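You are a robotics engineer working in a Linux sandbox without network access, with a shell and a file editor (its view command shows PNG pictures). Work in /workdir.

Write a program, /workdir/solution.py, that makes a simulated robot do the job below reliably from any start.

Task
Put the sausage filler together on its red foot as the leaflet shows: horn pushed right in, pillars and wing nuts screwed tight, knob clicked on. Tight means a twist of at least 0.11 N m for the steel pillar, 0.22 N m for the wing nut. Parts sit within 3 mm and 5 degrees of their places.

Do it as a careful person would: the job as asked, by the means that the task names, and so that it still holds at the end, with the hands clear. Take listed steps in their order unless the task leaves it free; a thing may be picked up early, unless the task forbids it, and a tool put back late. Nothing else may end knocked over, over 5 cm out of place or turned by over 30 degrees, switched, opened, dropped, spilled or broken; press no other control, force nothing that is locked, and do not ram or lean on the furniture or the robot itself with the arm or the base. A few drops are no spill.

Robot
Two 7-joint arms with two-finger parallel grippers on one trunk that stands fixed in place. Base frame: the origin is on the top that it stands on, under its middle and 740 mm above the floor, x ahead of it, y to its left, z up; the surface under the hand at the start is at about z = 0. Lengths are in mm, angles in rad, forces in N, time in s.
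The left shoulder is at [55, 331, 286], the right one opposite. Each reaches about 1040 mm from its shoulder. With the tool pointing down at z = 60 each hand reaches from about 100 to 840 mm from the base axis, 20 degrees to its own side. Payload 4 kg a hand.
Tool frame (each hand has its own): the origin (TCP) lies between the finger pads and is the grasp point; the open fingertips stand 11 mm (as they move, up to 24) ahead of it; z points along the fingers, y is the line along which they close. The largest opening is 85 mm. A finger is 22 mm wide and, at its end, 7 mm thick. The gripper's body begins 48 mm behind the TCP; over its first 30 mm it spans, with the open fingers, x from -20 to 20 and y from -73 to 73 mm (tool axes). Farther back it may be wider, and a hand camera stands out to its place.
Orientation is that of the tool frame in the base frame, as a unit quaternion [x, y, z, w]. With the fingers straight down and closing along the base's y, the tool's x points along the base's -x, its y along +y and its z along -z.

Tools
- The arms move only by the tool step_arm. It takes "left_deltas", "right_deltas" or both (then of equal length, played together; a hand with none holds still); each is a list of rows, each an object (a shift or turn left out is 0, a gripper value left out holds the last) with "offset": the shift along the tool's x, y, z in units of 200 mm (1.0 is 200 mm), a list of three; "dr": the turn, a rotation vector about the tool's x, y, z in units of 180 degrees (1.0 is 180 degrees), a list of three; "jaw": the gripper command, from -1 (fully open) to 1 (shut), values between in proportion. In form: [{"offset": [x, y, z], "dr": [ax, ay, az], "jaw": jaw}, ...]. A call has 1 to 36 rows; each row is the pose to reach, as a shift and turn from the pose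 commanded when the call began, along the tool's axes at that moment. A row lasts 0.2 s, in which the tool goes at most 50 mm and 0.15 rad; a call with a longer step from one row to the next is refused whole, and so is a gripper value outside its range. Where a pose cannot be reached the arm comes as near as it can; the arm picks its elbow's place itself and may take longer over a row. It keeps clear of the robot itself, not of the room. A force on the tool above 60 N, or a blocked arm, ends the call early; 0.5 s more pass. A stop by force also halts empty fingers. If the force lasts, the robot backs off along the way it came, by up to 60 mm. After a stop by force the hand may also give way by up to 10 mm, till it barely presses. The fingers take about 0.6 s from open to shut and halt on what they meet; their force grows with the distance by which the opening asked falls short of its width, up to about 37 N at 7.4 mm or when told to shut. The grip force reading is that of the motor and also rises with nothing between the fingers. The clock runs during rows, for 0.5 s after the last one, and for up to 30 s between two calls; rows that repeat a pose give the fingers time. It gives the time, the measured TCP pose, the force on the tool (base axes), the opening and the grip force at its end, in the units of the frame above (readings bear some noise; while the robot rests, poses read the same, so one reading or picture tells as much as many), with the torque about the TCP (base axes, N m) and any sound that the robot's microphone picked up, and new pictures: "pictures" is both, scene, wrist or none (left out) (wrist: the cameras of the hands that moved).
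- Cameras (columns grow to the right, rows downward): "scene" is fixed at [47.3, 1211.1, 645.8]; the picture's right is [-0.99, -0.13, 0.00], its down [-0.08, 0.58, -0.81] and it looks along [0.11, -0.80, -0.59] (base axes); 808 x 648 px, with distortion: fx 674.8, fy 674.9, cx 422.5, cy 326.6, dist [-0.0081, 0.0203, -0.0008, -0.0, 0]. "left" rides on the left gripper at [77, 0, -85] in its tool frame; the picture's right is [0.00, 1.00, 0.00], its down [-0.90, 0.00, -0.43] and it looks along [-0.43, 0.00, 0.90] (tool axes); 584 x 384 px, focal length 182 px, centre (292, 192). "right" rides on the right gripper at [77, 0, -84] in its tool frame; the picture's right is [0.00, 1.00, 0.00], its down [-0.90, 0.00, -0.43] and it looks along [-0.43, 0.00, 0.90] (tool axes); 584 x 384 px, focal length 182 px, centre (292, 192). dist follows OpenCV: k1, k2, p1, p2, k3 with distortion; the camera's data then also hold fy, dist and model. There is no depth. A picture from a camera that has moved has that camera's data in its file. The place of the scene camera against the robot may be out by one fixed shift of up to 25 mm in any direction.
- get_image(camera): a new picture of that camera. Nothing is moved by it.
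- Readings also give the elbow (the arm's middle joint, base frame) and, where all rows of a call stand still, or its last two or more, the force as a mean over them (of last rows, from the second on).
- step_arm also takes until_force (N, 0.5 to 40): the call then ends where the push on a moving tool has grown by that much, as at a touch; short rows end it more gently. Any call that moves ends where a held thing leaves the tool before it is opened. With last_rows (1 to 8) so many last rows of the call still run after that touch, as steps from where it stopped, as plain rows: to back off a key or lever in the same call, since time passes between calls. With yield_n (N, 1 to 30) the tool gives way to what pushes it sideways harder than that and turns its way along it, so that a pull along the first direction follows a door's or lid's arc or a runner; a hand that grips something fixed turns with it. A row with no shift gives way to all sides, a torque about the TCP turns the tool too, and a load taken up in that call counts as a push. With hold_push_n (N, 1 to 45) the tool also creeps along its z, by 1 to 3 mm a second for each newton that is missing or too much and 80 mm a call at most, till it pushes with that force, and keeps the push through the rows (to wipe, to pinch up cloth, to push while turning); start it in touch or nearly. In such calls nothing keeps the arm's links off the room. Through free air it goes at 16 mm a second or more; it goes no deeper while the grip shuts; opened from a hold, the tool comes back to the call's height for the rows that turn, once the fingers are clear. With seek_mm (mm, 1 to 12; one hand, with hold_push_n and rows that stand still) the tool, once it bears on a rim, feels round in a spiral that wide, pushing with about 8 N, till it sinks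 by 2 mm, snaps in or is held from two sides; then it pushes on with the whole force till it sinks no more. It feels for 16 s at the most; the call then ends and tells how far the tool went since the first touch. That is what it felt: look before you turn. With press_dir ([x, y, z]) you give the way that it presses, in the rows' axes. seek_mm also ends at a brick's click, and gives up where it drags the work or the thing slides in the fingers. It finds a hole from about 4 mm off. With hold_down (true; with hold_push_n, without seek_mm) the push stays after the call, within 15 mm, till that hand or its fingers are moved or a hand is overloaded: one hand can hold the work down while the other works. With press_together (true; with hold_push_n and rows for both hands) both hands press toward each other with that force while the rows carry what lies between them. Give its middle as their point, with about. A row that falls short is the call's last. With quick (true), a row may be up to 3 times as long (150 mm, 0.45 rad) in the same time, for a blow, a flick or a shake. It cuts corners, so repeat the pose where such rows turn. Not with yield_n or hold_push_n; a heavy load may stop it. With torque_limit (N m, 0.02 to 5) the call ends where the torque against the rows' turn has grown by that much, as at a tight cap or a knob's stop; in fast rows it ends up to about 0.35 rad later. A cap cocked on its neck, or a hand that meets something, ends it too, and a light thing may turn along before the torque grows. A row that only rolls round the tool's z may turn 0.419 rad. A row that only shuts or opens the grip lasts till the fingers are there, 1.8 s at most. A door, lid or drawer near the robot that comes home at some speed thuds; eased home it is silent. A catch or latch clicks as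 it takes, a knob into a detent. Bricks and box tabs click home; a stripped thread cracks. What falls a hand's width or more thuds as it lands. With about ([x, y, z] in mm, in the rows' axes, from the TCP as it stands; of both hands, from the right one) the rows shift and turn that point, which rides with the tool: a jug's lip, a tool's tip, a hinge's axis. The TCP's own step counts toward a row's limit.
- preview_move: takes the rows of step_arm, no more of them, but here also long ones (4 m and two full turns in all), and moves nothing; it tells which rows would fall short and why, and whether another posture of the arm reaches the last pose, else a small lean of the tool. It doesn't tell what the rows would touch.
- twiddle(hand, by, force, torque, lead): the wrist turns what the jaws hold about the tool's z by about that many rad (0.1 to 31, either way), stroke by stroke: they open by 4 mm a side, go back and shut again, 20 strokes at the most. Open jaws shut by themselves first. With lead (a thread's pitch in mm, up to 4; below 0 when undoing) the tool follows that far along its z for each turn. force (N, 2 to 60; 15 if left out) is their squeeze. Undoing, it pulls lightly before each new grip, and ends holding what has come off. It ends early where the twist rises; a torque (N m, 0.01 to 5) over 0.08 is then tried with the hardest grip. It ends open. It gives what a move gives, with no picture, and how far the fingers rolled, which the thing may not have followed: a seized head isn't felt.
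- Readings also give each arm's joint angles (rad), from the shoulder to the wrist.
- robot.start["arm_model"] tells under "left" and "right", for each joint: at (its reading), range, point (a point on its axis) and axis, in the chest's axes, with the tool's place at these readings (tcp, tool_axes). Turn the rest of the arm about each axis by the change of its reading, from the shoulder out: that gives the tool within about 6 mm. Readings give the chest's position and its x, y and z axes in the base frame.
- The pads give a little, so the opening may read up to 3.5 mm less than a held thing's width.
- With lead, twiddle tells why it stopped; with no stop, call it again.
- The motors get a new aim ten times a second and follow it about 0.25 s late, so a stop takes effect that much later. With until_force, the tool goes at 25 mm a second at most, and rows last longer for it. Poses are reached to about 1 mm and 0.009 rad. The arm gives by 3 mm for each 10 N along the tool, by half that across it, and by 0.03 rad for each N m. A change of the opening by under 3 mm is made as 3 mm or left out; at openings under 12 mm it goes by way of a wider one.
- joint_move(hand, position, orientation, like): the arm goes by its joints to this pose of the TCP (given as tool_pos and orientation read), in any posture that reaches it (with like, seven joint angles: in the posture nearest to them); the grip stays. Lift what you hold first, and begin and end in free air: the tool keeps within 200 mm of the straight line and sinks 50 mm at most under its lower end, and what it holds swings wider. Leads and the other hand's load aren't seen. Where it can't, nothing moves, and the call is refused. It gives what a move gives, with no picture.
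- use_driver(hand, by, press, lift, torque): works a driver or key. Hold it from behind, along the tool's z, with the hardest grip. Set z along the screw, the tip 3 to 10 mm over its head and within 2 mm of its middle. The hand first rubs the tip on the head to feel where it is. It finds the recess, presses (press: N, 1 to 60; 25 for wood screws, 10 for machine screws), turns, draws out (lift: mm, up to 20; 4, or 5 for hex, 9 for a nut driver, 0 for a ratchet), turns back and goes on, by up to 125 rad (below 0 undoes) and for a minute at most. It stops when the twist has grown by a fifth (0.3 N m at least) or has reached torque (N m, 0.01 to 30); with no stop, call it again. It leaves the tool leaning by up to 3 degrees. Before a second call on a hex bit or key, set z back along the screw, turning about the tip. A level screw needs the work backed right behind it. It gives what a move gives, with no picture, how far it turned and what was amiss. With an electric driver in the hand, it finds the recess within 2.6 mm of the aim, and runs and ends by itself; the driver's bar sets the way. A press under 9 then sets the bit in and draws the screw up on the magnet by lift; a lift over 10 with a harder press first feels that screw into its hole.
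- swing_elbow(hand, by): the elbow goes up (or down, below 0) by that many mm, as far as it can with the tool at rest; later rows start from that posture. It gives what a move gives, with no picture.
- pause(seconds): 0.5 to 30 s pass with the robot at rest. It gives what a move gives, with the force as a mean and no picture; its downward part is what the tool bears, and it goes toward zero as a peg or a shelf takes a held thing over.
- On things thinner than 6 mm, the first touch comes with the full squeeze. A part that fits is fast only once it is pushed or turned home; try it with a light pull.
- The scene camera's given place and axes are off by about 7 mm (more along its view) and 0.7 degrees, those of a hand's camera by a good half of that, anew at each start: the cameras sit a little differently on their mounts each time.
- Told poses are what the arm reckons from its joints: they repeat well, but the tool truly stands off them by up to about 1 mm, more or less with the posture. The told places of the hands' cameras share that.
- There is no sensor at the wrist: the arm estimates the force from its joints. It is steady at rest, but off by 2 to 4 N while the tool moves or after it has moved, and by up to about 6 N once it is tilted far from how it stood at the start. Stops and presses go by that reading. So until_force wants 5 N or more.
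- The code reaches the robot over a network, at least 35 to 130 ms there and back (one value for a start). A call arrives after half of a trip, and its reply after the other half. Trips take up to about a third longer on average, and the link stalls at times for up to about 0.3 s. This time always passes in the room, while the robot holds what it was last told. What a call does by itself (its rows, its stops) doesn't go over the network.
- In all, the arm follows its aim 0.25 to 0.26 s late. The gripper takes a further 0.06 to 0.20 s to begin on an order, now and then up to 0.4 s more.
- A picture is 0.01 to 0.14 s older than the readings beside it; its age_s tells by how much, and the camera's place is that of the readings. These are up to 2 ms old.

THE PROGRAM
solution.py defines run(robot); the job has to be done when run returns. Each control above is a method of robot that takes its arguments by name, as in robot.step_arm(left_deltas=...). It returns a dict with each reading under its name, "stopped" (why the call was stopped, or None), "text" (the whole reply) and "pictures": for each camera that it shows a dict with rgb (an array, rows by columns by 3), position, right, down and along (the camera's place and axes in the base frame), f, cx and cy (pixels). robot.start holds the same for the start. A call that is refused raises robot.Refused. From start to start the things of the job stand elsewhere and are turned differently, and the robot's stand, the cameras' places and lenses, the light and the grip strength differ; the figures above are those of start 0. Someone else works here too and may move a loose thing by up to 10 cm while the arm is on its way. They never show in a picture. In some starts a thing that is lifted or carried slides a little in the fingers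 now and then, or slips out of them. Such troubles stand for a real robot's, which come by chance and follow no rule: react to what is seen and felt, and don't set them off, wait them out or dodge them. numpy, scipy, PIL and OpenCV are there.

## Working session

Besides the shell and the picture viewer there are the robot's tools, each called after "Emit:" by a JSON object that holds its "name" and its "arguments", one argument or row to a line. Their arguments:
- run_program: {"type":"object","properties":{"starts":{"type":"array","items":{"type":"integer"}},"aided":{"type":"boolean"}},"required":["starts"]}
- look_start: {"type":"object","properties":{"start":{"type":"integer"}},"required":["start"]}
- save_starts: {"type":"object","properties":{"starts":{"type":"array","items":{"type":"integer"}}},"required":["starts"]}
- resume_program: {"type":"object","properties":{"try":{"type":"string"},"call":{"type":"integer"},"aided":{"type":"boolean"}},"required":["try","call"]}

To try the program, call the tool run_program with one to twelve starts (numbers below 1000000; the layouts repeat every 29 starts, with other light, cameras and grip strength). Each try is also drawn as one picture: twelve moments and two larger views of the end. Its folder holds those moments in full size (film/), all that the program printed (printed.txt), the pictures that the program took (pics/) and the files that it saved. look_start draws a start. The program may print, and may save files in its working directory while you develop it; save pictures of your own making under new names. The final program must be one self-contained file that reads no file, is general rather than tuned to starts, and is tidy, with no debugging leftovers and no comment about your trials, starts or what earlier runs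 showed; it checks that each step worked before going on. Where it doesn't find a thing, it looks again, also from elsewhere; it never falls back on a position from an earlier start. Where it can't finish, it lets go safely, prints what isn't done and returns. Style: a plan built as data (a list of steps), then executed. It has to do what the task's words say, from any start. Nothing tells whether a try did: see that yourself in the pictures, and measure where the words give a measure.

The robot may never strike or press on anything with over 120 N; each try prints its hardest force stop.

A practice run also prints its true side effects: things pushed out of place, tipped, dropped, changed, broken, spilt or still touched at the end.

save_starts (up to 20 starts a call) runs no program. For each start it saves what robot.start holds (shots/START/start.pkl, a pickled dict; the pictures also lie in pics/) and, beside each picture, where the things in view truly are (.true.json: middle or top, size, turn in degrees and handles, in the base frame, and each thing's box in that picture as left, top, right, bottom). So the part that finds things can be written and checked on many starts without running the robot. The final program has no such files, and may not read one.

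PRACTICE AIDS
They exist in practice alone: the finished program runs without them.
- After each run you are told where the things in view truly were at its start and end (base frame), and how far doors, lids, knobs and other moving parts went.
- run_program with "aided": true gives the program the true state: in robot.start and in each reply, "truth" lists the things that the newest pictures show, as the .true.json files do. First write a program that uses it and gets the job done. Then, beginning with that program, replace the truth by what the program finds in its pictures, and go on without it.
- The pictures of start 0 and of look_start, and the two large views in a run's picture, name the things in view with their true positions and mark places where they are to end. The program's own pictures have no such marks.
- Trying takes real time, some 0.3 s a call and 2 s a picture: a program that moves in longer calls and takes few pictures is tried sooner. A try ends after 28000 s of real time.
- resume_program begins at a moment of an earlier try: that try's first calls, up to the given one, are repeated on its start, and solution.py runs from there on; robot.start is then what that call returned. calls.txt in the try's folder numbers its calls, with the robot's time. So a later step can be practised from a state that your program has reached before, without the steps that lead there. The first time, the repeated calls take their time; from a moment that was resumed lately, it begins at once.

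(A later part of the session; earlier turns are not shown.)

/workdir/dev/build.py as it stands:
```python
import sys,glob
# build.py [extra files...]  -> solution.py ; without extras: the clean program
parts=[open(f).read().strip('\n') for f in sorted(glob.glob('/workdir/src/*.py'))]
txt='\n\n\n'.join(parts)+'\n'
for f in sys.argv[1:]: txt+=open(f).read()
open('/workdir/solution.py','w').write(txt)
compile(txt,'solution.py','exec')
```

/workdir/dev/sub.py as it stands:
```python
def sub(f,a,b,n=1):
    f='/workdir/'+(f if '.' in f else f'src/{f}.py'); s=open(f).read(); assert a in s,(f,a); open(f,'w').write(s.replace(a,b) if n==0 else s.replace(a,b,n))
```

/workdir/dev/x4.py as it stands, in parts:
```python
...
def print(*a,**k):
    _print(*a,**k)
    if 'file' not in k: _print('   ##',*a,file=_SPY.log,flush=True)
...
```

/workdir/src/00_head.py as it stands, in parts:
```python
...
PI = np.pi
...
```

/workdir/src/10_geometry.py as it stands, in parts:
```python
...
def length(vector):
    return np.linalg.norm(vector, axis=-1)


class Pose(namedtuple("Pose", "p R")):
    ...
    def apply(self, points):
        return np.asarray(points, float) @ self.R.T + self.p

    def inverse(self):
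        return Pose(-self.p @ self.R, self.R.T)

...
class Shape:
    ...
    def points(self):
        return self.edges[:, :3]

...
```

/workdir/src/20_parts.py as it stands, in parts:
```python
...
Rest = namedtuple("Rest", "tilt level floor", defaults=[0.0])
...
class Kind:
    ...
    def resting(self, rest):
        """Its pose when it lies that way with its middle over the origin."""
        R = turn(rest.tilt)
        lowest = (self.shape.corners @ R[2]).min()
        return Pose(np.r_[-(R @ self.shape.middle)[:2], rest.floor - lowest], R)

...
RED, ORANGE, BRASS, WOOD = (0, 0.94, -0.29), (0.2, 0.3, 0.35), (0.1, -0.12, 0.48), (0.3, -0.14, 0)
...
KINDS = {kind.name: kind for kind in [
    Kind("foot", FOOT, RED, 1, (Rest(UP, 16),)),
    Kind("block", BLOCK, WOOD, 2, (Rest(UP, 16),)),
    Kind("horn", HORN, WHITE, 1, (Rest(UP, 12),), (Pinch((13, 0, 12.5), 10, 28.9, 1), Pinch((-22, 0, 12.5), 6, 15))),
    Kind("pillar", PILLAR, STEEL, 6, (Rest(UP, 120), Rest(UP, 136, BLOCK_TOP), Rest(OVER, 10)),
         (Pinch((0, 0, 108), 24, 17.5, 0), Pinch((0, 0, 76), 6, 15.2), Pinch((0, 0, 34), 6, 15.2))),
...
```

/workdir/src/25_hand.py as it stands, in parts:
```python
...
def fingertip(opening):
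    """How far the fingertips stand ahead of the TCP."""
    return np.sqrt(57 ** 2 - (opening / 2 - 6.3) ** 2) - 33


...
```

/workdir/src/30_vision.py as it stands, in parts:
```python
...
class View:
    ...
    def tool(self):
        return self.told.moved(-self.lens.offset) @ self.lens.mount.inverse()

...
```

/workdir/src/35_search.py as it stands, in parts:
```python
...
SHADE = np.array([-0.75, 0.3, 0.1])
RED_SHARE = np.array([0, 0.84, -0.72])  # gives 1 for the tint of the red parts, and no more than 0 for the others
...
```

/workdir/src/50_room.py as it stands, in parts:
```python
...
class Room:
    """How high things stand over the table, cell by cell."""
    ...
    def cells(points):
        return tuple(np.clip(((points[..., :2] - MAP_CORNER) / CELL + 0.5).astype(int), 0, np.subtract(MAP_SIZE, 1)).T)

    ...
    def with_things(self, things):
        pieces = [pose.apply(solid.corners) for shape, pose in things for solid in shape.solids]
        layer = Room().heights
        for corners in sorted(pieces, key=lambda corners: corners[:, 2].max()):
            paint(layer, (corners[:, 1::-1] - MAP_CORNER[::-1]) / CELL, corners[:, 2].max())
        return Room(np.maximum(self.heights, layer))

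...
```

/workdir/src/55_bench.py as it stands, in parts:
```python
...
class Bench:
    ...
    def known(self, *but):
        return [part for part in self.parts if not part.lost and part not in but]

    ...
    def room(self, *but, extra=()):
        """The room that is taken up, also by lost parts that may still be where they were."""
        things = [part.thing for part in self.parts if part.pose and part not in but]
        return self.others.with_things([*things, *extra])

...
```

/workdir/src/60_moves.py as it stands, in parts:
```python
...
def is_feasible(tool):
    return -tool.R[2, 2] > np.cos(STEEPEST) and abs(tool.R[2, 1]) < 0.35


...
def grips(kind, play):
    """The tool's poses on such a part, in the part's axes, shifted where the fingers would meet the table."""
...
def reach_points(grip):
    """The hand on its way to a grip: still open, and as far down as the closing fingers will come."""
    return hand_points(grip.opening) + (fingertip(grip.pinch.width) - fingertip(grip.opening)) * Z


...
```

```bash
cd /workdir && cat > dev/p.py <<'E'
from sub import sub
sub('20_parts','''RED, ORANGE, BRASS, WOOD = (0, 0.94, -0.29), (0.2, 0.3, 0.35), (0.1, -0.12, 0.48), (0.3, -0.14, 0)
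WHITE, STEEL, DARK = (0.65, -0.5, -0.6), (0.3, -0.4, -0.5), (-0.6, -0.15, -0.3)''',
'''RED, ORANGE, BRASS, PINE = (0, 0.94, -0.29), (0.2, 0.3, 0.35), (0.1, -0.12, 0.48), (0.3, -0.14, 0)
WHITE, STEEL, DARK, BEECH = (0.65, -0.5, -0.6), (0.3, -0.4, -0.5), (-0.6, -0.15, -0.3), (0.25, -0.07, 0.12)''')
sub('20_parts','BLOCK, WOOD,','BLOCK, PINE,')
sub('20_parts','KNOB, WOOD,','KNOB, BEECH,')
sub('20_parts','Rest(PI / 2 * X, 10), Rest(PI * X, 16)),','Rest(PI / 2 * X, 10), Rest(2.18 * X, 10), Rest(PI * X, 16)),')
sub('35_search','''            picture = self.picture(rest.level)
            if self.pieces and kind.tint is not RED:
                picture -= np.maximum(picture @ RED_SHARE, 0)[..., None] * RED
''','''            picture = keyed(self.picture(rest.level), kind.tint) if self.pieces else self.picture(rest.level)
''')
sub('35_search','''class Overview:''','''def keyed(picture, tint):
    """The picture without the red of the foot, and without all else that is neither of this tint nor shade."""
    if tint is not RED:
        picture = picture - np.maximum(picture @ RED_SHARE, 0)[..., None] * RED
    palette = np.array([*product((0, 0.5, 1, 1.5), repeat=2)]) @ [tint, SHADE]
    strangeness = np.min([length(picture - colour) for colour in palette], axis=0) / 0.45
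    return picture * np.exp(-strangeness ** 4)[..., None]


class Overview:''')
sub('55_bench','''        """Whether the table or some known thing reaches up to about the height of the part's underside."""''','''        """Whether some other thing of the kit reaches up to about the height of the part's underside."""''')
sub('55_bench','''        below = self.room().grown(4)[Room.cells(points)]
        return np.abs(np.maximum(below, 0) - points[:, 2].min()).min() < 9''','''        below = Room().with_things([other.thing for other in self.known()]).grown(4)[Room.cells(points)]
        return np.abs(below - points[:, 2].min()).min() < 9''')
E
python3 dev/p.py; cat src/50_room.py; python3 dev/build.py; cd dev; cat lib.py; python3 - <<'E'
from lib import *
k=KINDS['nut']
for r in k.rests:
    p=k.resting(r); print(np.degrees(length(r.tilt)).round(), p.apply(k.shape.middle).round(1), p.apply(k.shape.corners)[:,2].max().round(1))
    for g in grips(k,12):
        t=p@g.tool
        if is_feasible(t) and t.apply(reach_points(g))[:,2].min()>1 and r.tilt.any(): print('   ',k.pinches.index(g.pinch),np.degrees(g.tilt).round(),'lean',np.degrees(np.arccos(-t.R[2,2])).round(),'flaw',g.flaw.round(2),'pt',g.tool.inverse().apply(g.pinch.point).round(1), 'tip',round(fingertip(g.pinch.width),1))
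E
```

```text
# ------------------------------------------------------------------ the room

CELL = 2.0
MAP_CORNER, MAP_SIZE = np.array([-300.0, -1300.0]), (650, 1300)
BARE = -100.0


class Room:
    """How high things stand over the table, cell by cell."""

    def __init__(self, heights=None):
        self.heights = heights = np.full(MAP_SIZE, BARE, np.float32) if heights is None else heights
        self.grown = cache(lambda margin: grow(heights, margin / CELL))

    @staticmethod
    def cells(points):
        return tuple(np.clip(((points[..., :2] - MAP_CORNER) / CELL + 0.5).astype(int), 0, np.subtract(MAP_SIZE, 1)).T)

    def with_points(self, clouds):
        """With those points that stand clearly above the table and that another cloud bears out."""
        clouds, heights = [cloud[cloud[:, 2] > 14] for cloud in clouds], self.heights.copy()
        everything = KDTree(np.vstack(clouds))
        for cloud in clouds:
            near_all, near_own = [tree.query_ball_point(cloud, 8, return_length=True)
                                  for tree in (everything, KDTree(cloud))]
            sure = cloud[(near_all >= 8) & (near_all - near_own >= 3)]
            np.maximum.at(heights, self.cells(sure), sure[:, 2])
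        return Room(grow(heights, 1))

    def with_things(self, things):
        pieces = [pose.apply(solid.corners) for shape, pose in things for solid in shape.solids]
        layer = Room().heights
        for corners in sorted(pieces, key=lambda corners: corners[:, 2].max()):
            paint(layer, (corners[:, 1::-1] - MAP_CORNER[::-1]) / CELL, corners[:, 2].max())
        return Room(np.maximum(self.heights, layer))

    def without(self, things, margin):
        """Without what was seen of these things."""
        theirs = Room().with_things(things).grown(margin)
        return Room(np.where(self.heights < theirs + 40, np.float32(BARE), self.heights))

    def overlap(self, points, margin):
        """How far the points would have to rise to pass over all that stands within the margin."""
        return (self.grown(margin)[self.cells(points)] - points[:, 2]).max()
import sys,os,glob,pickle,json
exec(''.join(open(f).read()+'\n' for f in sorted(glob.glob('/workdir/src/*.py'))))
from sheet import sheet
np.set_printoptions(precision=2,suppress=True,linewidth=200)
def draw(v,sh,pose,size=60,zoom=5,centre=None,gamma=0.7,screens=(),extra=()):
    uv=v.outline(sh,pose,screens)[1]
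    c=np.round(((uv.min(0)+uv.max(0))/2 if len(uv) else v.project(pose.p)) if centre is None else centre).astype(int); c=np.clip(c,0,[584,384])
    im=cv2.copyMakeBorder(np.clip(v.image[...,::-1],0,255).astype(np.uint8),300,300,300,300,0)[c[1]+300-size:c[1]+300+size,c[0]+300-size:c[0]+300+size]
    im=cv2.resize((255*(im/255.)**gamma).astype(np.uint8),None,fx=zoom,fy=zoom,interpolation=cv2.INTER_CUBIC)
    for pts,col in [(uv,(0,255,0))]+[(v.outline(s,p)[1],(255,0,255)) for s,p in extra]:
        for u in (pts-c+size+0.5)*zoom-0.5: cv2.circle(im,tuple(int(x) for x in np.round(u*16)),12,col,-1,cv2.LINE_AA,4)
    return im
def run_dir(a):
    n,_,s=str(a).partition(':'); return glob.glob(f'/workdir/runs/{int(n):03d}_start{s or chr(42)}')[0]
def reply(n,k): return pickle.load(open(f'{run_dir(n)}/r{k:04d}.pkl','rb'))
def crop(n,k,box=(192,100,392,280),zoom=3,gamma=0.7):
    p=list(reply(n,k)['pictures'].values())[0]; im=p['rgb'][box[1]:box[3],box[0]:box[2],::-1]
    im=cv2.resize((255*(im/255.)**gamma).astype(np.uint8),None,fx=zoom,fy=zoom,interpolation=cv2.INTER_CUBIC)
    cv2.putText(im,str(k),(5,20),0,0.6,(0,255,0),2); return im
0.0 [ 0.   0.  10.2] 20.5
90.0 [0.  0.  9.1] 18.2
    2 45.0 lean 45.0 flaw 2.13 pt [ 3.   0.  20.6] tip 22.6
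    2 45.0 lean 45.0 flaw 0.17 pt [ 5.   0.  18.6] tip 22.6
    2 60.0 lean 30.0 flaw 0.14 pt [ 4.   0.  18.6] tip 22.6
    2 60.0 lean 30.0 flaw 3.29 pt [ 8.   0.  21.6] tip 22.6
    2 60.0 lean 30.0 flaw 1.82 pt [ 1.   0.  20.4] tip 22.6
    2 75.0 lean 15.0 flaw 3.04 pt [ 8.   0.  21.4] tip 22.6
    2 75.0 lean 15.0 flaw 0.02 pt [-0.   0.  18.4] tip 22.6
    2 90.0 lean 0.0 flaw 0.0 pt [ 0.   0.  16.6] tip 22.6
    2 90.0 lean 0.0 flaw 2.53 pt [ 8.   0.  20.9] tip 22.6
    2 105.0 lean 15.0 flaw 2.03 pt [ 8.   0.  20.4] tip 22.6
    2 105.0 lean 15.0 flaw 0.02 pt [ 0.   0.  18.4] tip 22.6
    2 120.0 lean 30.0 flaw 2.07 pt [-1.   0.  20.6] tip 22.6
    2 120.0 lean 30.0 flaw 0.14 pt [-4.   0.  18.6] tip 22.6
    2 135.0 lean 45.0 flaw 0.17 pt [-5.   0.  18.6] tip 22.6
    2 135.0 lean 45.0 flaw 1.74 pt [-7.   0.  20.1] tip 22.6
    2 150.0 lean 60.0 flaw 0.18 pt [-6.   0.  17.1] tip 22.6
    2 150.0 lean 60.0 flaw 2.28 pt [-8.   0.  20.6] tip 22.6
    2 115.0 lean 25.0 flaw 2.58 pt [ 1.   0.  21.1] tip 22.6
    2 115.0 lean 25.0 flaw 0.11 pt [-3.   0.  18.6] tip 22.6
    2 115.0 lean 25.0 flaw 4.49 pt [ 6.   0.  22.9] tip 22.6
    2 135.0 lean 45.0 flaw 0.17 pt [ 5.   0.  18.6] tip 22.6
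    2 135.0 lean 45.0 flaw 1.74 pt [ 7.   0.  20.1] tip 22.6
    2 120.0 lean 30.0 flaw 2.07 pt [ 1.   0.  20.6] tip 22.6
    2 120.0 lean 30.0 flaw 0.14 pt [ 4.   0.  18.6] tip 22.6
    2 105.0 lean 15.0 flaw 2.03 pt [-8.   0.  20.4] tip 22.6
    2 105.0 lean 15.0 flaw 0.02 pt [ 0.   0.  18.4] tip 22.6
    2 90.0 lean 0.0 flaw 0.0 pt [ 0.   0.  16.6] tip 22.6
    2 90.0 lean 0.0 flaw 2.53 pt [-8.   0.  20.9] tip 22.6
    2 75.0 lean 15.0 flaw 3.04 pt [-8.   0.  21.4] tip 22.6
    2 75.0 lean 15.0 flaw 0.02 pt [ 0.   0.  18.4] tip 22.6
    2 60.0 lean 30.0 flaw 0.14 pt [-4.   0.  18.6] tip 22.6
    2 60.0 lean 30.0 flaw 3.29 pt [-8.   0.  21.6] tip 22.6
    2 60.0 lean 30.0 flaw 1.82 pt [-1.   0.  20.4] tip 22.6
    2 45.0 lean 45.0 flaw 2.13 pt [-3.   0.  20.6] tip 22.6
    2 45.0 lean 45.0 flaw 0.17 pt [-5.   0.  18.6] tip 22.6
    2 30.0 lean 60.0 flaw 0.18 pt [-6.   0.  17.1] tip 22.6
    2 30.0 lean 60.0 flaw 0.2 pt [-6.   0.  18.6] tip 22.6
    2 115.0 lean 25.0 flaw 2.58 pt [-1.   0.  21.1] tip 22.6
    2 115.0 lean 25.0 flaw 0.11 pt [ 3.   0.  18.6] tip 22.6
    2 115.0 lean 25.0 flaw 4.49 pt [-6.   0.  22.9] tip 22.6
    3 45.0 lean 45.0 flaw 0.15 pt [ 5.   0.  18.6] tip 22.6
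    3 60.0 lean 30.0 flaw 0.12 pt [ 4.   0.  18.6] tip 22.6
    3 60.0 lean 30.0 flaw 4.13 pt [-3.   0.  22.6] tip 22.6
    3 60.0 lean 30.0 flaw 0.21 pt [ 7.   0.  18.6] tip 22.6
    3 75.0 lean 15.0 flaw 0.0 pt [ 0.   0.  18.6] tip 22.6
    3 75.0 lean 15.0 flaw 0.21 pt [ 7.   0.  18.6] tip 22.6
    3 90.0 lean 0.0 flaw 0.0 pt [ 0.   0.  18.6] tip 22.6
    3 90.0 lean 0.0 flaw 0.21 pt [ 7.   0.  18.6] tip 22.6
    3 105.0 lean 15.0 flaw 0.0 pt [ 0.   0.  18.6] tip 22.6
    3 105.0 lean 15.0 flaw 0.15 pt [ 5.   0.  18.6] tip 22.6
    3 105.0 lean 15.0 flaw 0.6 pt [ 3.   0.  19.1] tip 22.6
    3 120.0 lean 30.0 flaw 0.12 pt [-4.   0.  18.6] tip 22.6
    3 120.0 lean 30.0 flaw 2.81 pt [ 1.   0.  21.4] tip 22.6
    3 135.0 lean 45.0 flaw 3.85 pt [-2.   0.  22.4] tip 22.6
    3 135.0 lean 45.0 flaw 0.15 pt [-5.   0.  18.6] tip 22.6
    3 150.0 lean 60.0 flaw 0.18 pt [-6.   0.  18.6] tip 22.6
    3 150.0 lean 60.0 flaw 2.14 pt [-4.   0.  20.6] tip 22.6
    3 115.0 lean 25.0 flaw 0.56 pt [-2.   0.  19.1] tip 22.6
    3 115.0 lean 25.0 flaw 2.33 pt [ 2.   0.  20.9] tip 22.6
    3 115.0 lean 25.0 flaw 0.09 pt [-3.   0.  18.6] tip 22.6
    3 135.0 lean 45.0 flaw 3.85 pt [ 2.   0.  22.4] tip 22.6
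    3 135.0 lean 45.0 flaw 0.15 pt [ 5.   0.  18.6] tip 22.6
    3 120.0 lean 30.0 flaw 0.12 pt [ 4.   0.  18.6] tip 22.6
    3 120.0 lean 30.0 flaw 2.81 pt [-1.   0.  21.4] tip 22.6
    3 105.0 lean 15.0 flaw 0.0 pt [ 0.   0.  18.6] tip 22.6
    3 105.0 lean 15.0 flaw 0.15 pt [-5.   0.  18.6] tip 22.6
    3 105.0 lean 15.0 flaw 0.6 pt [-3.   0.  19.1] tip 22.6
    3 90.0 lean 0.0 flaw 0.0 pt [ 0.   0.  18.6] tip 22.6
    3 90.0 lean 0.0 flaw 0.21 pt [-7.   0.  18.6] tip 22.6
    3 75.0 lean 15.0 flaw 0.0 pt [ 0.   0.  18.6] tip 22.6
    3 75.0 lean 15.0 flaw 0.21 pt [-7.   0.  18.6] tip 22.6
    3 60.0 lean 30.0 flaw 4.13 pt [ 3.   0.  22.6] tip 22.6
    3 60.0 lean 30.0 flaw 0.12 pt [-4.   0.  18.6] tip 22.6
    3 60.0 lean 30.0 flaw 0.21 pt [-7.   0.  18.6] tip 22.6
    3 45.0 lean 45.0 flaw 0.15 pt [-5.   0.  18.6] tip 22.6
    3 30.0 lean 60.0 flaw 0.18 pt [-6.   0.  18.6] tip 22.6
    3 30.0 lean 60.0 flaw 4.13 pt [-3.   0.  22.6] tip 22.6
    3 115.0 lean 25.0 flaw 0.56 pt [ 2.   0.  19.1] tip 22.6
    3 115.0 lean 25.0 flaw 2.33 pt [-2.   0.  20.9] tip 22.6
    3 115.0 lean 25.0 flaw 0.09 pt [ 3.   0.  18.6] tip 22.6
125.0 [0.  0.  7.3] 20.7
    2 180.0 lean 55.0 flaw 3.04 pt [-8.   0.  21.4] tip 22.6
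    2 90.0 lean 35.0 flaw 2.53 pt [ 8.   0.  20.9] tip 22.6
    2 105.0 lean 20.0 flaw 2.03 pt [ 8.   0.  20.4] tip 22.6
    2 120.0 lean 5.0 flaw 2.07 pt [-1.   0.  20.6] tip 22.6
    2 120.0 lean 5.0 flaw 1.26 pt [ 8.   0.  18.9] tip 22.6
    2 120.0 lean 5.0 flaw 1.52 pt [ 8.   0.  19.9] tip 22.6
    2 120.0 lean 5.0 flaw 1.46 pt [ 6.   0.  19.9] tip 22.6
    2 135.0 lean 10.0 flaw 3.96 pt [ 5.   0.  22.4] tip 22.6
    2 135.0 lean 10.0 flaw 1.74 pt [-7.   0.  20.1] tip 22.6
    2 150.0 lean 25.0 flaw 2.28 pt [-8.   0.  20.6] tip 22.6
    2 165.0 lean 40.0 flaw 4.49 pt [-6.   0.  22.9] tip 22.6
    2 165.0 lean 40.0 flaw 2.78 pt [-8.   0.  21.1] tip 22.6
    2 115.0 lean 10.0 flaw 2.58 pt [ 1.   0.  21.1] tip 22.6
    2 115.0 lean 10.0 flaw 1.78 pt [ 8.   0.  20.1] tip 22.6
    2 115.0 lean 10.0 flaw 4.49 pt [ 6.   0.  22.9] tip 22.6
    2 115.0 lean 10.0 flaw 1.74 pt [ 7.   0.  20.1] tip 22.6
    2 165.0 lean 40.0 flaw 4.49 pt [ 6.   0.  22.9] tip 22.6
    2 165.0 lean 40.0 flaw 2.78 pt [ 8.   0.  21.1] tip 22.6
    2 150.0 lean 25.0 flaw 2.28 pt [ 8.   0.  20.6] tip 22.6
    2 135.0 lean 10.0 flaw 3.96 pt [-5.   0.  22.4] tip 22.6
    2 135.0 lean 10.0 flaw 1.74 pt [ 7.   0.  20.1] tip 22.6
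    2 120.0 lean 5.0 flaw 2.07 pt [ 1.   0.  20.6] tip 22.6
    2 120.0 lean 5.0 flaw 1.26 pt [-8.   0.  18.9] tip 22.6
    2 120.0 lean 5.0 flaw 1.52 pt [-8.   0.  19.9] tip 22.6
    2 120.0 lean 5.0 flaw 1.46 pt [-6.   0.  19.9] tip 22.6
    2 105.0 lean 20.0 flaw 2.03 pt [-8.   0.  20.4] tip 22.6
    2 90.0 lean 35.0 flaw 2.53 pt [-8.   0.  20.9] tip 22.6
    2 75.0 lean 50.0 flaw 3.04 pt [-8.   0.  21.4] tip 22.6
    2 60.0 lean 65.0 flaw 3.29 pt [-8.   0.  21.6] tip 22.6
    2 115.0 lean 10.0 flaw 2.58 pt [-1.   0.  21.1] tip 22.6
    2 115.0 lean 10.0 flaw 1.78 pt [-8.   0.  20.1] tip 22.6
    2 115.0 lean 10.0 flaw 4.49 pt [-6.   0.  22.9] tip 22.6
    2 115.0 lean 10.0 flaw 1.74 pt [-7.   0.  20.1] tip 22.6
    3 180.0 lean 55.0 flaw 0.21 pt [-7.   0.  18.6] tip 22.6
    3 75.0 lean 50.0 flaw 0.21 pt [ 7.   0.  18.6] tip 22.6
    3 90.0 lean 35.0 flaw 0.21 pt [ 7.   0.  18.6] tip 22.6
    3 105.0 lean 20.0 flaw 0.15 pt [ 5.   0.  18.6] tip 22.6
    3 105.0 lean 20.0 flaw 0.6 pt [ 3.   0.  19.1] tip 22.6
    3 120.0 lean 5.0 flaw 0.12 pt [-4.   0.  18.6] tip 22.6
    3 120.0 lean 5.0 flaw 0.09 pt [ 3.   0.  18.6] tip 22.6
    3 120.0 lean 5.0 flaw 2.81 pt [ 1.   0.  21.4] tip 22.6
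    3 120.0 lean 5.0 flaw 0.0 pt [ 0.   0.  18.6] tip 22.6
    3 135.0 lean 10.0 flaw 0.0 pt [-0.   0.  18.6] tip 22.6
    3 135.0 lean 10.0 flaw 0.31 pt [ 2.   0.  18.9] tip 22.6
    3 135.0 lean 10.0 flaw 0.06 pt [ 2.   0.  18.6] tip 22.6
    3 135.0 lean 10.0 flaw 3.85 pt [-2.   0.  22.4] tip 22.6
    3 135.0 lean 10.0 flaw 0.15 pt [-5.   0.  18.6] tip 22.6
    3 150.0 lean 25.0 flaw 0.18 pt [-6.   0.  18.6] tip 22.6
    3 150.0 lean 25.0 flaw 1.35 pt [-3.   0.  19.9] tip 22.6
    3 150.0 lean 25.0 flaw 2.14 pt [-4.   0.  20.6] tip 22.6
    3 165.0 lean 40.0 flaw 0.21 pt [-7.   0.  18.6] tip 22.6
    3 115.0 lean 10.0 flaw 0.0 pt [-0.   0.  18.6] tip 22.6
    3 115.0 lean 10.0 flaw 0.56 pt [-2.   0.  19.1] tip 22.6
    3 115.0 lean 10.0 flaw 2.33 pt [ 2.   0.  20.9] tip 22.6
    3 115.0 lean 10.0 flaw 0.09 pt [-3.   0.  18.6] tip 22.6
    3 115.0 lean 10.0 flaw 0.09 pt [ 3.   0.  18.6] tip 22.6
    3 165.0 lean 40.0 flaw 0.21 pt [ 7.   0.  18.6] tip 22.6
    3 150.0 lean 25.0 flaw 0.18 pt [ 6.   0.  18.6] tip 22.6
    3 150.0 lean 25.0 flaw 2.14 pt [ 4.   0.  20.6] tip 22.6
    3 150.0 lean 25.0 flaw 1.35 pt [ 3.   0.  19.9] tip 22.6
    3 135.0 lean 10.0 flaw 0.06 pt [-2.   0.  18.6] tip 22.6
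    3 135.0 lean 10.0 flaw 0.31 pt [-2.   0.  18.9] tip 22.6
    3 135.0 lean 10.0 flaw 0.0 pt [ 0.   0.  18.6] tip 22.6
    3 135.0 lean 10.0 flaw 3.85 pt [ 2.   0.  22.4] tip 22.6
    3 135.0 lean 10.0 flaw 0.15 pt [ 5.   0.  18.6] tip 22.6
    3 120.0 lean 5.0 flaw 0.12 pt [ 4.   0.  18.6] tip 22.6
    3 120.0 lean 5.0 flaw 2.81 pt [-1.   0.  21.4] tip 22.6
    3 120.0 lean 5.0 flaw 0.09 pt [-3.   0.  18.6] tip 22.6
    3 120.0 lean 5.0 flaw 0.0 pt [-0.   0.  18.6] tip 22.6
    3 105.0 lean 20.0 flaw 0.15 pt [-5.   0.  18.6] tip 22.6
    3 105.0 lean 20.0 flaw 0.6 pt [-3.   0.  19.1] tip 22.6
    3 90.0 lean 35.0 flaw 0.21 pt [-7.   0.  18.6] tip 22.6
    3 75.0 lean 50.0 flaw 0.21 pt [-7.   0.  18.6] tip 22.6
    3 60.0 lean 65.0 flaw 0.21 pt [-7.   0.  18.6] tip 22.6
    3 115.0 lean 10.0 flaw 0.0 pt [ 0.   0.  18.6] tip 22.6
    3 115.0 lean 10.0 flaw 0.56 pt [ 2.   0.  19.1] tip 22.6
    3 115.0 lean 10.0 flaw 2.33 pt [-2.   0.  20.9] tip 22.6
    3 115.0 lean 10.0 flaw 0.09 pt [ 3.   0.  18.6] tip 22.6
    3 115.0 lean 10.0 flaw 0.09 pt [-3.   0.  18.6] tip 22.6
180.0 [ 0.   0.  10.2] 20.5
    0 180.0 lean 0.0 flaw 0.5 pt [ 0.   0.  20.3] tip 23.8
    0 165.0 lean 15.0 flaw 1.5 pt [-8.   0.  21.1] tip 23.8
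    0 150.0 lean 30.0 flaw 2.01 pt [-8.   0.  21.6] tip 23.8
    0 135.0 lean 45.0 flaw 2.51 pt [-8.   0.  22.1] tip 23.8
    0 120.0 lean 60.0 flaw 2.51 pt [-8.   0.  22.1] tip 23.8
    0 135.0 lean 45.0 flaw 2.51 pt [ 8.   0.  22.1] tip 23.8
    0 150.0 lean 30.0 flaw 2.01 pt [ 8.   0.  21.6] tip 23.8
    0 165.0 lean 15.0 flaw 1.5 pt [ 8.   0.  21.1] tip 23.8
    0 115.0 lean 65.0 flaw 2.51 pt [-8.   0.  22.1] tip 23.8
    0 180.0 lean 0.0 flaw 0.5 pt [ 0.   0.  20.3] tip 23.8
    0 165.0 lean 15.0 flaw 1.5 pt [-8.  -0.  21.1] tip 23.8
    0 150.0 lean 30.0 flaw 2.01 pt [-8.   0.  21.6] tip 23.8
    0 135.0 lean 45.0 flaw 2.51 pt [-8.  -0.  22.1] tip 23.8
    0 120.0 lean 60.0 flaw 2.51 pt [-8.  -0.  22.1] tip 23.8
    0 135.0 lean 45.0 flaw 2.51 pt [ 8.   0.  22.1] tip 23.8
    0 150.0 lean 30.0 flaw 2.01 pt [ 8.  -0.  21.6] tip 23.8
    0 165.0 lean 15.0 flaw 1.5 pt [ 8.   0.  21.1] tip 23.8
    0 115.0 lean 65.0 flaw 2.51 pt [-8.   0.  22.1] tip 23.8
    1 180.0 lean 0.0 flaw 0.0 pt [-0.   0.  19.9] tip 23.9
    1 165.0 lean 15.0 flaw 0.0 pt [-0.   0.  19.9] tip 23.9
    1 150.0 lean 30.0 flaw 0.0 pt [-0.   0.  19.9] tip 23.9
    1 135.0 lean 45.0 flaw 0.0 pt [ 0.   0.  19.9] tip 23.9
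    1 120.0 lean 60.0 flaw 0.0 pt [-0.   0.  19.9] tip 23.9
    1 135.0 lean 45.0 flaw 0.0 pt [-0.   0.  19.9] tip 23.9
    1 150.0 lean 30.0 flaw 0.0 pt [ 0.   0.  19.9] tip 23.9
    1 165.0 lean 15.0 flaw 0.0 pt [ 0.   0.  19.9] tip 23.9
    1 115.0 lean 65.0 flaw 0.0 pt [ 0.   0.  19.9] tip 23.9
    1 180.0 lean 0.0 flaw 0.0 pt [-0.  -0.  19.9] tip 23.9
    1 165.0 lean 15.0 flaw 0.0 pt [-0.   0.  19.9] tip 23.9
    1 150.0 lean 30.0 flaw 0.0 pt [-0.   0.  19.9] tip 23.9
    1 135.0 lean 45.0 flaw 0.0 pt [ 0.   0.  19.9] tip 23.9
    1 120.0 lean 60.0 flaw 0.0 pt [-0.  -0.  19.9] tip 23.9
    1 135.0 lean 45.0 flaw 0.0 pt [-0.   0.  19.9] tip 23.9
    1 150.0 lean 30.0 flaw 0.0 pt [ 0.   0.  19.9] tip 23.9
    1 165.0 lean 15.0 flaw 0.0 pt [ 0.   0.  19.9] tip 23.9
    1 115.0 lean 65.0 flaw 0.0 pt [ 0.   0.  19.9] tip 23.9
    2 180.0 lean 0.0 flaw 3.04 pt [-8.   0.  21.4] tip 22.6
    2 180.0 lean 0.0 flaw 0.02 pt [ 0.   0.  18.1] tip 22.6
    2 165.0 lean 15.0 flaw 0.74 pt [-7.   0.  19.1] tip 22.6
    2 150.0 lean 30.0 flaw 1.27 pt [-8.   0.  19.4] tip 22.6
    2 135.0 lean 45.0 flaw 1.27 pt [-8.   0.  19.4] tip 22.6
    2 120.0 lean 60.0 flaw 1.26 pt [-8.   0.  18.9] tip 22.6
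    2 135.0 lean 45.0 flaw 3.96 pt [ 5.   0.  22.4] tip 22.6
    2 135.0 lean 45.0 flaw 1.27 pt [ 8.   0.  19.4] tip 22.6
    2 150.0 lean 30.0 flaw 1.27 pt [ 8.   0.  19.4] tip 22.6
    2 165.0 lean 15.0 flaw 4.49 pt [-6.   0.  22.9] tip 22.6
    2 165.0 lean 15.0 flaw 0.74 pt [ 7.   0.  19.1] tip 22.6
    2 115.0 lean 65.0 flaw 1.26 pt [-8.   0.  18.6] tip 22.6
    2 180.0 lean 0.0 flaw 3.04 pt [ 8.   0.  21.4] tip 22.6
    2 180.0 lean 0.0 flaw 0.02 pt [ 0.   0.  18.1] tip 22.6
    2 165.0 lean 15.0 flaw 0.74 pt [-7.   0.  19.1] tip 22.6
    2 165.0 lean 15.0 flaw 4.49 pt [ 6.   0.  22.9] tip 22.6
    2 150.0 lean 30.0 flaw 1.27 pt [-8.   0.  19.4] tip 22.6
    2 135.0 lean 45.0 flaw 3.96 pt [-5.   0.  22.4] tip 22.6
    2 135.0 lean 45.0 flaw 1.27 pt [-8.   0.  19.4] tip 22.6
    2 120.0 lean 60.0 flaw 1.26 pt [-8.   0.  18.9] tip 22.6
    2 120.0 lean 60.0 flaw 1.52 pt [-8.   0.  19.9] tip 22.6
    2 135.0 lean 45.0 flaw 1.27 pt [ 8.   0.  19.4] tip 22.6
    2 150.0 lean 30.0 flaw 1.27 pt [ 8.   0.  19.4] tip 22.6
    2 165.0 lean 15.0 flaw 0.74 pt [ 7.   0.  19.1] tip 22.6
    2 115.0 lean 65.0 flaw 1.26 pt [-8.   0.  18.6] tip 22.6
    2 115.0 lean 65.0 flaw 1.78 pt [-8.   0.  20.1] tip 22.6
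    2 115.0 lean 65.0 flaw 4.49 pt [-6.   0.  22.9] tip 22.6
    2 115.0 lean 65.0 flaw 1.74 pt [-7.   0.  20.1] tip 22.6
    3 180.0 lean 0.0 flaw 0.21 pt [-7.   0.  18.6] tip 22.6
    3 180.0 lean 0.0 flaw 0.0 pt [ 0.   0.  18.6] tip 22.6
    3 165.0 lean 15.0 flaw 0.0 pt [-0.   0.  18.6] tip 22.6
    3 150.0 lean 30.0 flaw 0.0 pt [-0.   0.  18.6] tip 22.6
    3 135.0 lean 45.0 flaw 0.06 pt [-2.   0.  18.6] tip 22.6
    3 120.0 lean 60.0 flaw 0.09 pt [-3.   0.  18.6] tip 22.6
    3 135.0 lean 45.0 flaw 0.31 pt [ 2.   0.  18.9] tip 22.6
    3 135.0 lean 45.0 flaw 0.06 pt [ 2.   0.  18.6] tip 22.6
    3 135.0 lean 45.0 flaw 3.85 pt [-2.   0.  22.4] tip 22.6
    3 150.0 lean 30.0 flaw 0.0 pt [ 0.   0.  18.6] tip 22.6
    3 150.0 lean 30.0 flaw 1.35 pt [-3.   0.  19.9] tip 22.6
    3 150.0 lean 30.0 flaw 2.14 pt [-4.   0.  20.6] tip 22.6
    3 165.0 lean 15.0 flaw 0.21 pt [-7.   0.  18.6] tip 22.6
    3 165.0 lean 15.0 flaw 0.0 pt [ 0.   0.  18.6] tip 22.6
    3 115.0 lean 65.0 flaw 0.09 pt [-3.   0.  18.6] tip 22.6
    3 180.0 lean 0.0 flaw 0.21 pt [ 7.   0.  18.6] tip 22.6
    3 180.0 lean 0.0 flaw 0.0 pt [ 0.   0.  18.6] tip 22.6
    3 165.0 lean 15.0 flaw 0.21 pt [ 7.   0.  18.6] tip 22.6
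    3 165.0 lean 15.0 flaw 0.0 pt [-0.   0.  18.6] tip 22.6
    3 150.0 lean 30.0 flaw 0.0 pt [-0.   0.  18.6] tip 22.6
    3 150.0 lean 30.0 flaw 2.14 pt [ 4.   0.  20.6] tip 22.6
    3 150.0 lean 30.0 flaw 1.35 pt [ 3.   0.  19.9] tip 22.6
    3 135.0 lean 45.0 flaw 0.06 pt [-2.   0.  18.6] tip 22.6
    3 135.0 lean 45.0 flaw 0.31 pt [-2.   0.  18.9] tip 22.6
    3 135.0 lean 45.0 flaw 3.85 pt [ 2.   0.  22.4] tip 22.6
    3 120.0 lean 60.0 flaw 2.81 pt [-1.   0.  21.4] tip 22.6
    3 120.0 lean 60.0 flaw 0.09 pt [-3.   0.  18.6] tip 22.6
    3 135.0 lean 45.0 flaw 0.06 pt [ 2.   0.  18.6] tip 22.6
    3 150.0 lean 30.0 flaw 0.0 pt [ 0.   0.  18.6] tip 22.6
    3 165.0 lean 15.0 flaw 0.0 pt [ 0.   0.  18.6] tip 22.6
    3 115.0 lean 65.0 flaw 2.33 pt [-2.   0.  20.9] tip 22.6
    3 115.0 lean 65.0 flaw 0.09 pt [-3.   0.  18.6] tip 22.6
```

```bash
cd /workdir && grep -nE 'nut' runs/063_start106/spy.txt | grep -E 'take|##|truth|search' | cut -c1-200 | head -14; sed -n 519,536p runs/074_start321/spy.txt | cut -c1-170;  sed -n 594,628p runs/074_start321/spy.txt | cut -c1-170; grep -nE 'nut' runs/049_start66/spy.txt | grep -E 'take|##|truth' | cut -c1-200 | head -24
```

```text
115:   # search nut (array([227.,  68.,  10.]), 'err [-0.57  0.92 -0.75] yaw 80.9/-99.0 tilt 0.0/0 z0 [0.0, 21.0]')
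116:   # search nut (array([415.,  57.,  10.]), 'err [-0.94  0.64 -0.75] yaw 34.9/35.0 tilt 0.0/0 z0 [0.0, 21.0]')
475:   # > take nut right tilt 0 fits True [227.43  67.92   0.  ]->[ 309.38 -291.72  168.  ]
608:   ## nut: done
610:   # > take nut right tilt 0 fits True [415.06  56.64   0.  ]->[ 309.42 -167.72  168.  ]
628:   ## nut: the part slipped out of the fingers
646:   # search nut (array([405.,  84.,   9.]), 'err [-0.34  2.51  1.1 ] yaw -170.9/13.0 tilt 90.0/125 z0 [-6.0, 21.0]')
647:   # truth {'name': 'wing nut', 'centre': [310.0, -292.0, 178.0], 'size': [38.0, 18.0, 21.0], 'yaw': -123.0, 'tilt': 0, 'foot_top_z': [168.0, 189.0]}
648:   # truth {'name': 'wing nut', 'centre': [405.0, 81.0, 8.0], 'size': [38.0, 18.0, 21.0], 'yaw': 13.0, 'tilt': 125, 'foot_top_z': [-6.0, 21.0]}
649:   # > take nut right tilt 105 fits False [406.28  73.39   9.1 ]->[291.12  35.41   9.1 ]
669:   ## nut: the part slipped out of the fingers
687:   # search nut (array([247.,  -2.,   9.]), 'err [-1.53  1.76  1.1 ] yaw -128.1/57.0 tilt 90.0/125 z0 [-6.0, 21.0]')
688:   # truth {'name': 'wing nut', 'centre': [310.0, -292.0, 178.0], 'size': [38.0, 18.0, 21.0], 'yaw': -123.0, 'tilt': 0, 'foot_top_z': [168.0, 189.0]}
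689:   # truth {'name': 'wing nut', 'centre': [249.0, -4.0, 8.0], 'size': [38.0, 18.0, 21.0], 'yaw': 57.0, 'tilt': 125, 'foot_top_z': [-6.0, 21.0]}
   # > take nut left tilt 45 fits False [ 373.93 -359.77    9.1 ]->[ 440.   -230.01    0.  ]
312 1393.0 step_arm {'left_deltas': 2} p=[318.5, -178.2, 328.5] F=[1.2, 2.0, 0.5] T=[-0.26, 0.13, -0.01] w=84.8 g=0.0 q=1.12,0.65,0.05,0.86,-0.03,1.62,-2.28 
313 1395.9 joint_move {'hand': 'left', 'like': [0.842310456575106, 0.8323831367432473, 0.0, 0.811959053003419, -0.7577800688863232, 1.2288931503624014, -1.818913740842641
314 1397.4 joint_move {'hand': 'left', 'like': [0.8423104565751058, 0.9209997044481266, 0.0, 1.0488289718782806, -0.8746278409419437, 1.004509904792032, -1.55544064856620
315 None get_image {'camera': 'left'}   taken
   # confirm nut n=1 sup=0.47 moved [1.12 0.78 0.  ] err [0.32 1.33 1.1 ] yaw 155.5/-28.0 tilt 90.0/90 z0 [-7.0, 23.0]
316 1398.8 step_arm {'left_deltas': 1} p=[386.4, -335.1, 198.9] F=[0.9, 2.1, -0.1] T=[-0.03, 0.02, -0.27] w=50.1 g=0.0 q=0.83,0.93,-0.01,1.04,-0.86,1.01,-1.56 
317 1404.4 step_arm {'left_deltas': 25, 'until_force': 9} p=[386.5, -334.4, 74.9] F=[1.7, 2.1, 0.2] T=[-0.13, 0.17, -0.18] w=50.1 g=0.1 q=0.80,1.09,-0.09,1.11,-0.93,0.83,
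   # feel False short [0.47 0.52 0.1 ] 
318 1405.1 step_arm {'left_deltas': 1} p=[385.9, -335.4, 70.8] F=[3.2, 3.0, -0.5] T=[-0.22, 0.24, -0.32] w=50.1 g=0.0 q=0.79,1.09,-0.10,1.14,-0.94,0.80,-1.33 
319 None get_image {'camera': 'left'}   taken
   # confirm nut n=1 sup=0.36 moved [0.47 0.06 0.  ] err [0.79 1.39 1.1 ] yaw 153.8/-28.0 tilt 90.0/90 z0 [-7.0, 23.0]
320 1407.7 step_arm {'left_deltas': 9, 'until_force': 9} p=[386.7, -334.5, 30.1] F=[3.0, 3.1, 1.4] T=[0.06, 0.28, -0.27] w=50.1 g=0.0 q=0.79,1.18,-0.11,1.08,-0.93,0.82,-1
   # feel False short [-0.24  0.57  0.3 ] 
321 1408.5 step_arm {'left_deltas': 1} p=[387.3, -335.7, 25.6] F=[3.5, 3.5, -1.0] T=[-0.29, 0.35, -0.33] w=50.1 g=0.1 q=0.79,1.19,-0.11,1.07,-0.93,0.82,-1.29 
322 1410.0 step_arm {'left_deltas': 1} p=[386.9, -335.8, 26.1] F=[0.2, 1.8, -1.8] T=[-0.2, 0.05, -0.15] w=0.0 g=18.2 q=0.79,1.19,-0.11,1.07,-0.93,0.81,-1.28 
   ## nut: the grip on the nut reads 0.0 mm
   # > recover 
   # > take nut right tilt 30 fits False [ 473.32 -339.35    9.1 ]->[ 440.   -240.01    0.  ]
358 1545.1 step_arm {'right_deltas': 1} p=[461.9, -357.2, 231.9] F=[0.0, 0.5, 2.2] T=[0.04, -0.03, -0.17] w=85.2 g=0.1 q=-0.10,0.30,-0.03,1.75,0.01,1.09,2.29 
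359 1549.6 joint_move {'hand': 'right', 'like': [-0.8185593618719398, 0.410204793775356, -0.0, 2.299157257656627, -1.3033770914985987, 1.1138078166533583, 2.6562535778039
360 None get_image {'camera': 'right'}   taken
   # confirm nut n=1 sup=0.50 moved [-0.32  0.06  0.  ] err [-0.24 -0.54  1.1 ] yaw -45.1/-45.0 tilt 90.0/125 z0 [-6.0, 21.0]
361 1551.1 step_arm {'right_deltas': 1} p=[454.4, -358.3, 231.2] F=[2.4, 0.8, 0.3] T=[-0.22, 0.2, -0.03] w=50.4 g=0.1 q=-0.80,0.41,0.02,2.30,-1.30,1.12,2.65 
362 1558.1 step_arm {'right_deltas': 32, 'until_force': 9} p=[453.3, -358.6, 72.5] F=[2.2, -0.7, 1.9] T=[-0.16, 0.45, 0.23] w=50.4 g=0.1 q=-1.53,1.35,-1.04,2.31,-1.29,0.0
   # feel False short [-0.52 -0.14 -0.1 ] 
363 1558.8 step_arm {'right_deltas': 1} p=[454.0, -358.7, 68.3] F=[1.2, -0.9, 1.8] T=[-0.18, 0.29, 0.23] w=50.4 g=0.1 q=-1.52,1.35,-1.02,2.31,-1.29,0.03,3.07 
364 None get_image {'camera': 'right'}   taken
   # confirm nut n=1 sup=0.43 moved [-0.4  -0.31  0.  ] err [-0.64 -0.86  1.1 ] yaw -45.2/-45.0 tilt 90.0/125 z0 [-6.0, 21.0]
365 1561.4 step_arm {'right_deltas': 9, 'until_force': 9} p=[453.0, -358.5, 27.5] F=[2.8, -1.1, 1.7] T=[-0.14, 0.37, 0.42] w=50.4 g=0.0 q=-1.54,1.50,-1.00,2.28,-0.79,-0.0
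   # feel False short [-0.4   0.25 -0.1 ] 
366 1562.3 step_arm {'right_deltas': 1} p=[454.2, -360.0, 24.1] F=[2.4, -1.9, 1.2] T=[-0.05, 0.3, 0.37] w=50.4 g=0.0 q=-1.53,1.50,-0.99,2.27,-0.78,-0.05,2.70 
367 1563.9 step_arm {'right_deltas': 1} p=[453.9, -359.1, 24.0] F=[2.2, -2.1, 0.7] T=[-0.02, 0.32, 0.25] w=38.0 g=27.9 q=-1.54,1.51,-0.99,2.28,-0.78,-0.05,2.70 
   # > set_down 
   # > carry_over 
368 1566.7 step_arm {'right_deltas': 4} p=[393.1, -349.4, 49.4] F=[2.2, -0.5, 1.3] T=[-0.24, 0.27, 0.13] w=38.0 g=27.8 q=-1.67,1.44,-0.97,2.43,-0.71,-0.04,2.68 
369 1568.5 step_arm {'right_deltas': 5} p=[393.2, -350.0, 248.2] F=[2.2, -0.4, -0.7] T=[-0.05, 0.22, 0.0] w=38.0 g=27.2 q=-1.85,0.67,-1.26,2.38,-0.81,0.58,2.21 
370 1573.0 joint_move {'hand': 'right', 'like': [-0.3238955662107715, 0.33451979584268987, -0.0, 2.1257530890079748, -0.3680428973030783, 1.2303087845222993, 1.4662347859
371 1576.3 joint_move {'hand': 'right', 'like': [0.3190951570509325, 0.374275668170284, -0.0, 1.8458833445846303, 0.4296082655242375, 1.285399735383418, 0.722469571929151
372 1579.6 step_arm {'right_deltas': 13} p=[439.1, -225.7, 51.5] F=[-1.1, -0.4, 2.0] T=[0.18, -0.04, 0.07] w=38.0 g=28.3 q=0.55,0.78,-0.07,1.81,0.58,0.97,0.53 
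373 1580.5 step_arm {'right_deltas': 2, 'until_force': 9} p=[440.2, -224.9, 43.1] F=[0.0, 0.0, 2.6] T=[0.13, 0.03, 0.1] w=38.0 g=28.0 q=0.56,0.80,-0.07,1.81,0.59,0.95,0.5
   # feel False short [0.2  0.21 0.09] [ 440.26 -239.82   16.1 ]
   # > see_cargo 
374 None get_image {'camera': 'right'}   taken
   # fit nut n=1 sup=0.46 moved [-0.06 -0.41  0.22] err [-0.87  0.69  1.5 ] yaw 0.6/0.0 tilt 1.9/35 z0 [11.0, 39.0]
   # fit nut n=1 sup=0.52 moved [-0.06 -2.21 -0.5 ] err [-0.87 -1.11  0.77] yaw 0.7/0.0 tilt 4.9/35 z0 [11.0, 39.0]
   # fit nut n=1 sup=0.15 moved [-0.06  4.28  1.02] err [-0.86  5.38 -2.71] yaw 0.5/0.0 tilt 1.0/35 z0 [11.0, 39.0]
   # fit nut n=1 sup=0.25 moved [-0.02  4.31  0.88] err [-0.82  5.41 -7.85] yaw 0.3/0.0 tilt 17.3/35 z0 [11.0, 39.0]
375 1582.9 step_arm {'right_deltas': 24, 'until_force': 5} p=[440.5, -224.7, 31.4] F=[0.0, -0.4, 3.2] T=[0.3, 0.01, -0.04] w=38.0 g=28.2 q=0.57,0.83,-0.06,1.81,0.60,0.94,
   # feel True short [ 0.42 -0.53 35.12] [ 440.46 -240.01    4.81]
   # > let_go 
376 1583.9 step_arm {'right_deltas': 1} p=[440.5, -224.7, 31.3] F=[0.1, -0.5, 3.0] T=[0.3, 0.01, -0.03] w=50.1 g=0.1 q=0.57,0.83,-0.06,1.81,0.60,0.94,0.50 
   # > take nut right tilt 0 fits True [ 440.   -240.01    0.  ]->[ 310.29 -192.01  168.  ]
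1514:   # > take nut left tilt 0 fits True [240.44 709.69   0.  ]->[310.39 308.18 168.  ]
1532:   ## nut: test drop
1550:   # truth {'name': 'wing nut', 'centre': [206.0, 609.0, 11.0], 'size': [38.0, 18.0, 21.0], 'yaw': 125.0, 'tilt': 0, 'foot_top_z': [0.0, 21.0]}
1551:   # truth {'name': 'wing nut', 'centre': [242.0, 709.0, 11.0], 'size': [38.0, 18.0, 21.0], 'yaw': -30.0, 'tilt': 0, 'foot_top_z': [0.0, 21.0]}
1553:   ## nut: done
1555:   # > take nut left tilt 0 fits True [206.59 608.69   0.  ]->[310.2  432.18 168.  ]
1575:   ## nut: test drop
1593:   # truth {'name': 'wing nut', 'centre': [204.0, 511.0, 8.0], 'size': [38.0, 18.0, 21.0], 'yaw': 179.0, 'tilt': 90, 'foot_top_z': [-7.0, 23.0]}
1594:   # truth {'name': 'wing nut', 'centre': [242.0, 709.0, 11.0], 'size': [38.0, 18.0, 21.0], 'yaw': -30.0, 'tilt': 0, 'foot_top_z': [0.0, 21.0]}
1595:   ## nut: there is no room to move the nut
1610:   # truth {'name': 'wing nut', 'centre': [204.0, 511.0, 8.0], 'size': [38.0, 18.0, 21.0], 'yaw': 179.0, 'tilt': 90, 'foot_top_z': [-7.0, 23.0]}
1611:   # truth {'name': 'wing nut', 'centre': [242.0, 709.0, 11.0], 'size': [38.0, 18.0, 21.0], 'yaw': -30.0, 'tilt': 0, 'foot_top_z': [0.0, 21.0]}
1612:   # > take nut left tilt 105 fits False [203.48 521.91   9.1 ]->[450.25  70.18   9.1 ]
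1627:   ## nut: the grip on the nut reads 26.7 mm
1646:   # truth {'name': 'wing nut', 'centre': [199.0, 512.0, 8.0], 'size': [38.0, 18.0, 21.0], 'yaw': 171.0, 'tilt': 90, 'foot_top_z': [-7.0, 23.0]}
1647:   # truth {'name': 'wing nut', 'centre': [242.0, 709.0, 11.0], 'size': [38.0, 18.0, 21.0], 'yaw': -30.0, 'tilt': 0, 'foot_top_z': [0.0, 21.0]}
1648:   # > take nut left tilt 105 fits False [201.41 522.05   9.1 ]->[450.25  70.18   9.1 ]
1663:   ## nut: the grip on the nut reads 25.7 mm
1681:   # truth {'name': 'wing nut', 'centre': [197.0, 505.0, 8.0], 'size': [38.0, 18.0, 21.0], 'yaw': 157.0, 'tilt': 125, 'foot_top_z': [-6.0, 21.0]}
1682:   # truth {'name': 'wing nut', 'centre': [242.0, 709.0, 11.0], 'size': [38.0, 18.0, 21.0], 'yaw': -30.0, 'tilt': 0, 'foot_top_z': [0.0, 21.0]}
1683:   # > take nut left tilt 105 fits False [201.59 515.2    9.1 ]->[450.25  70.18   9.1 ]
1715:   # > take nut left tilt 30 fits False [450.25  70.18   9.1 ]->[320.   640.18   0.  ]
1749:   ## nut: done
```

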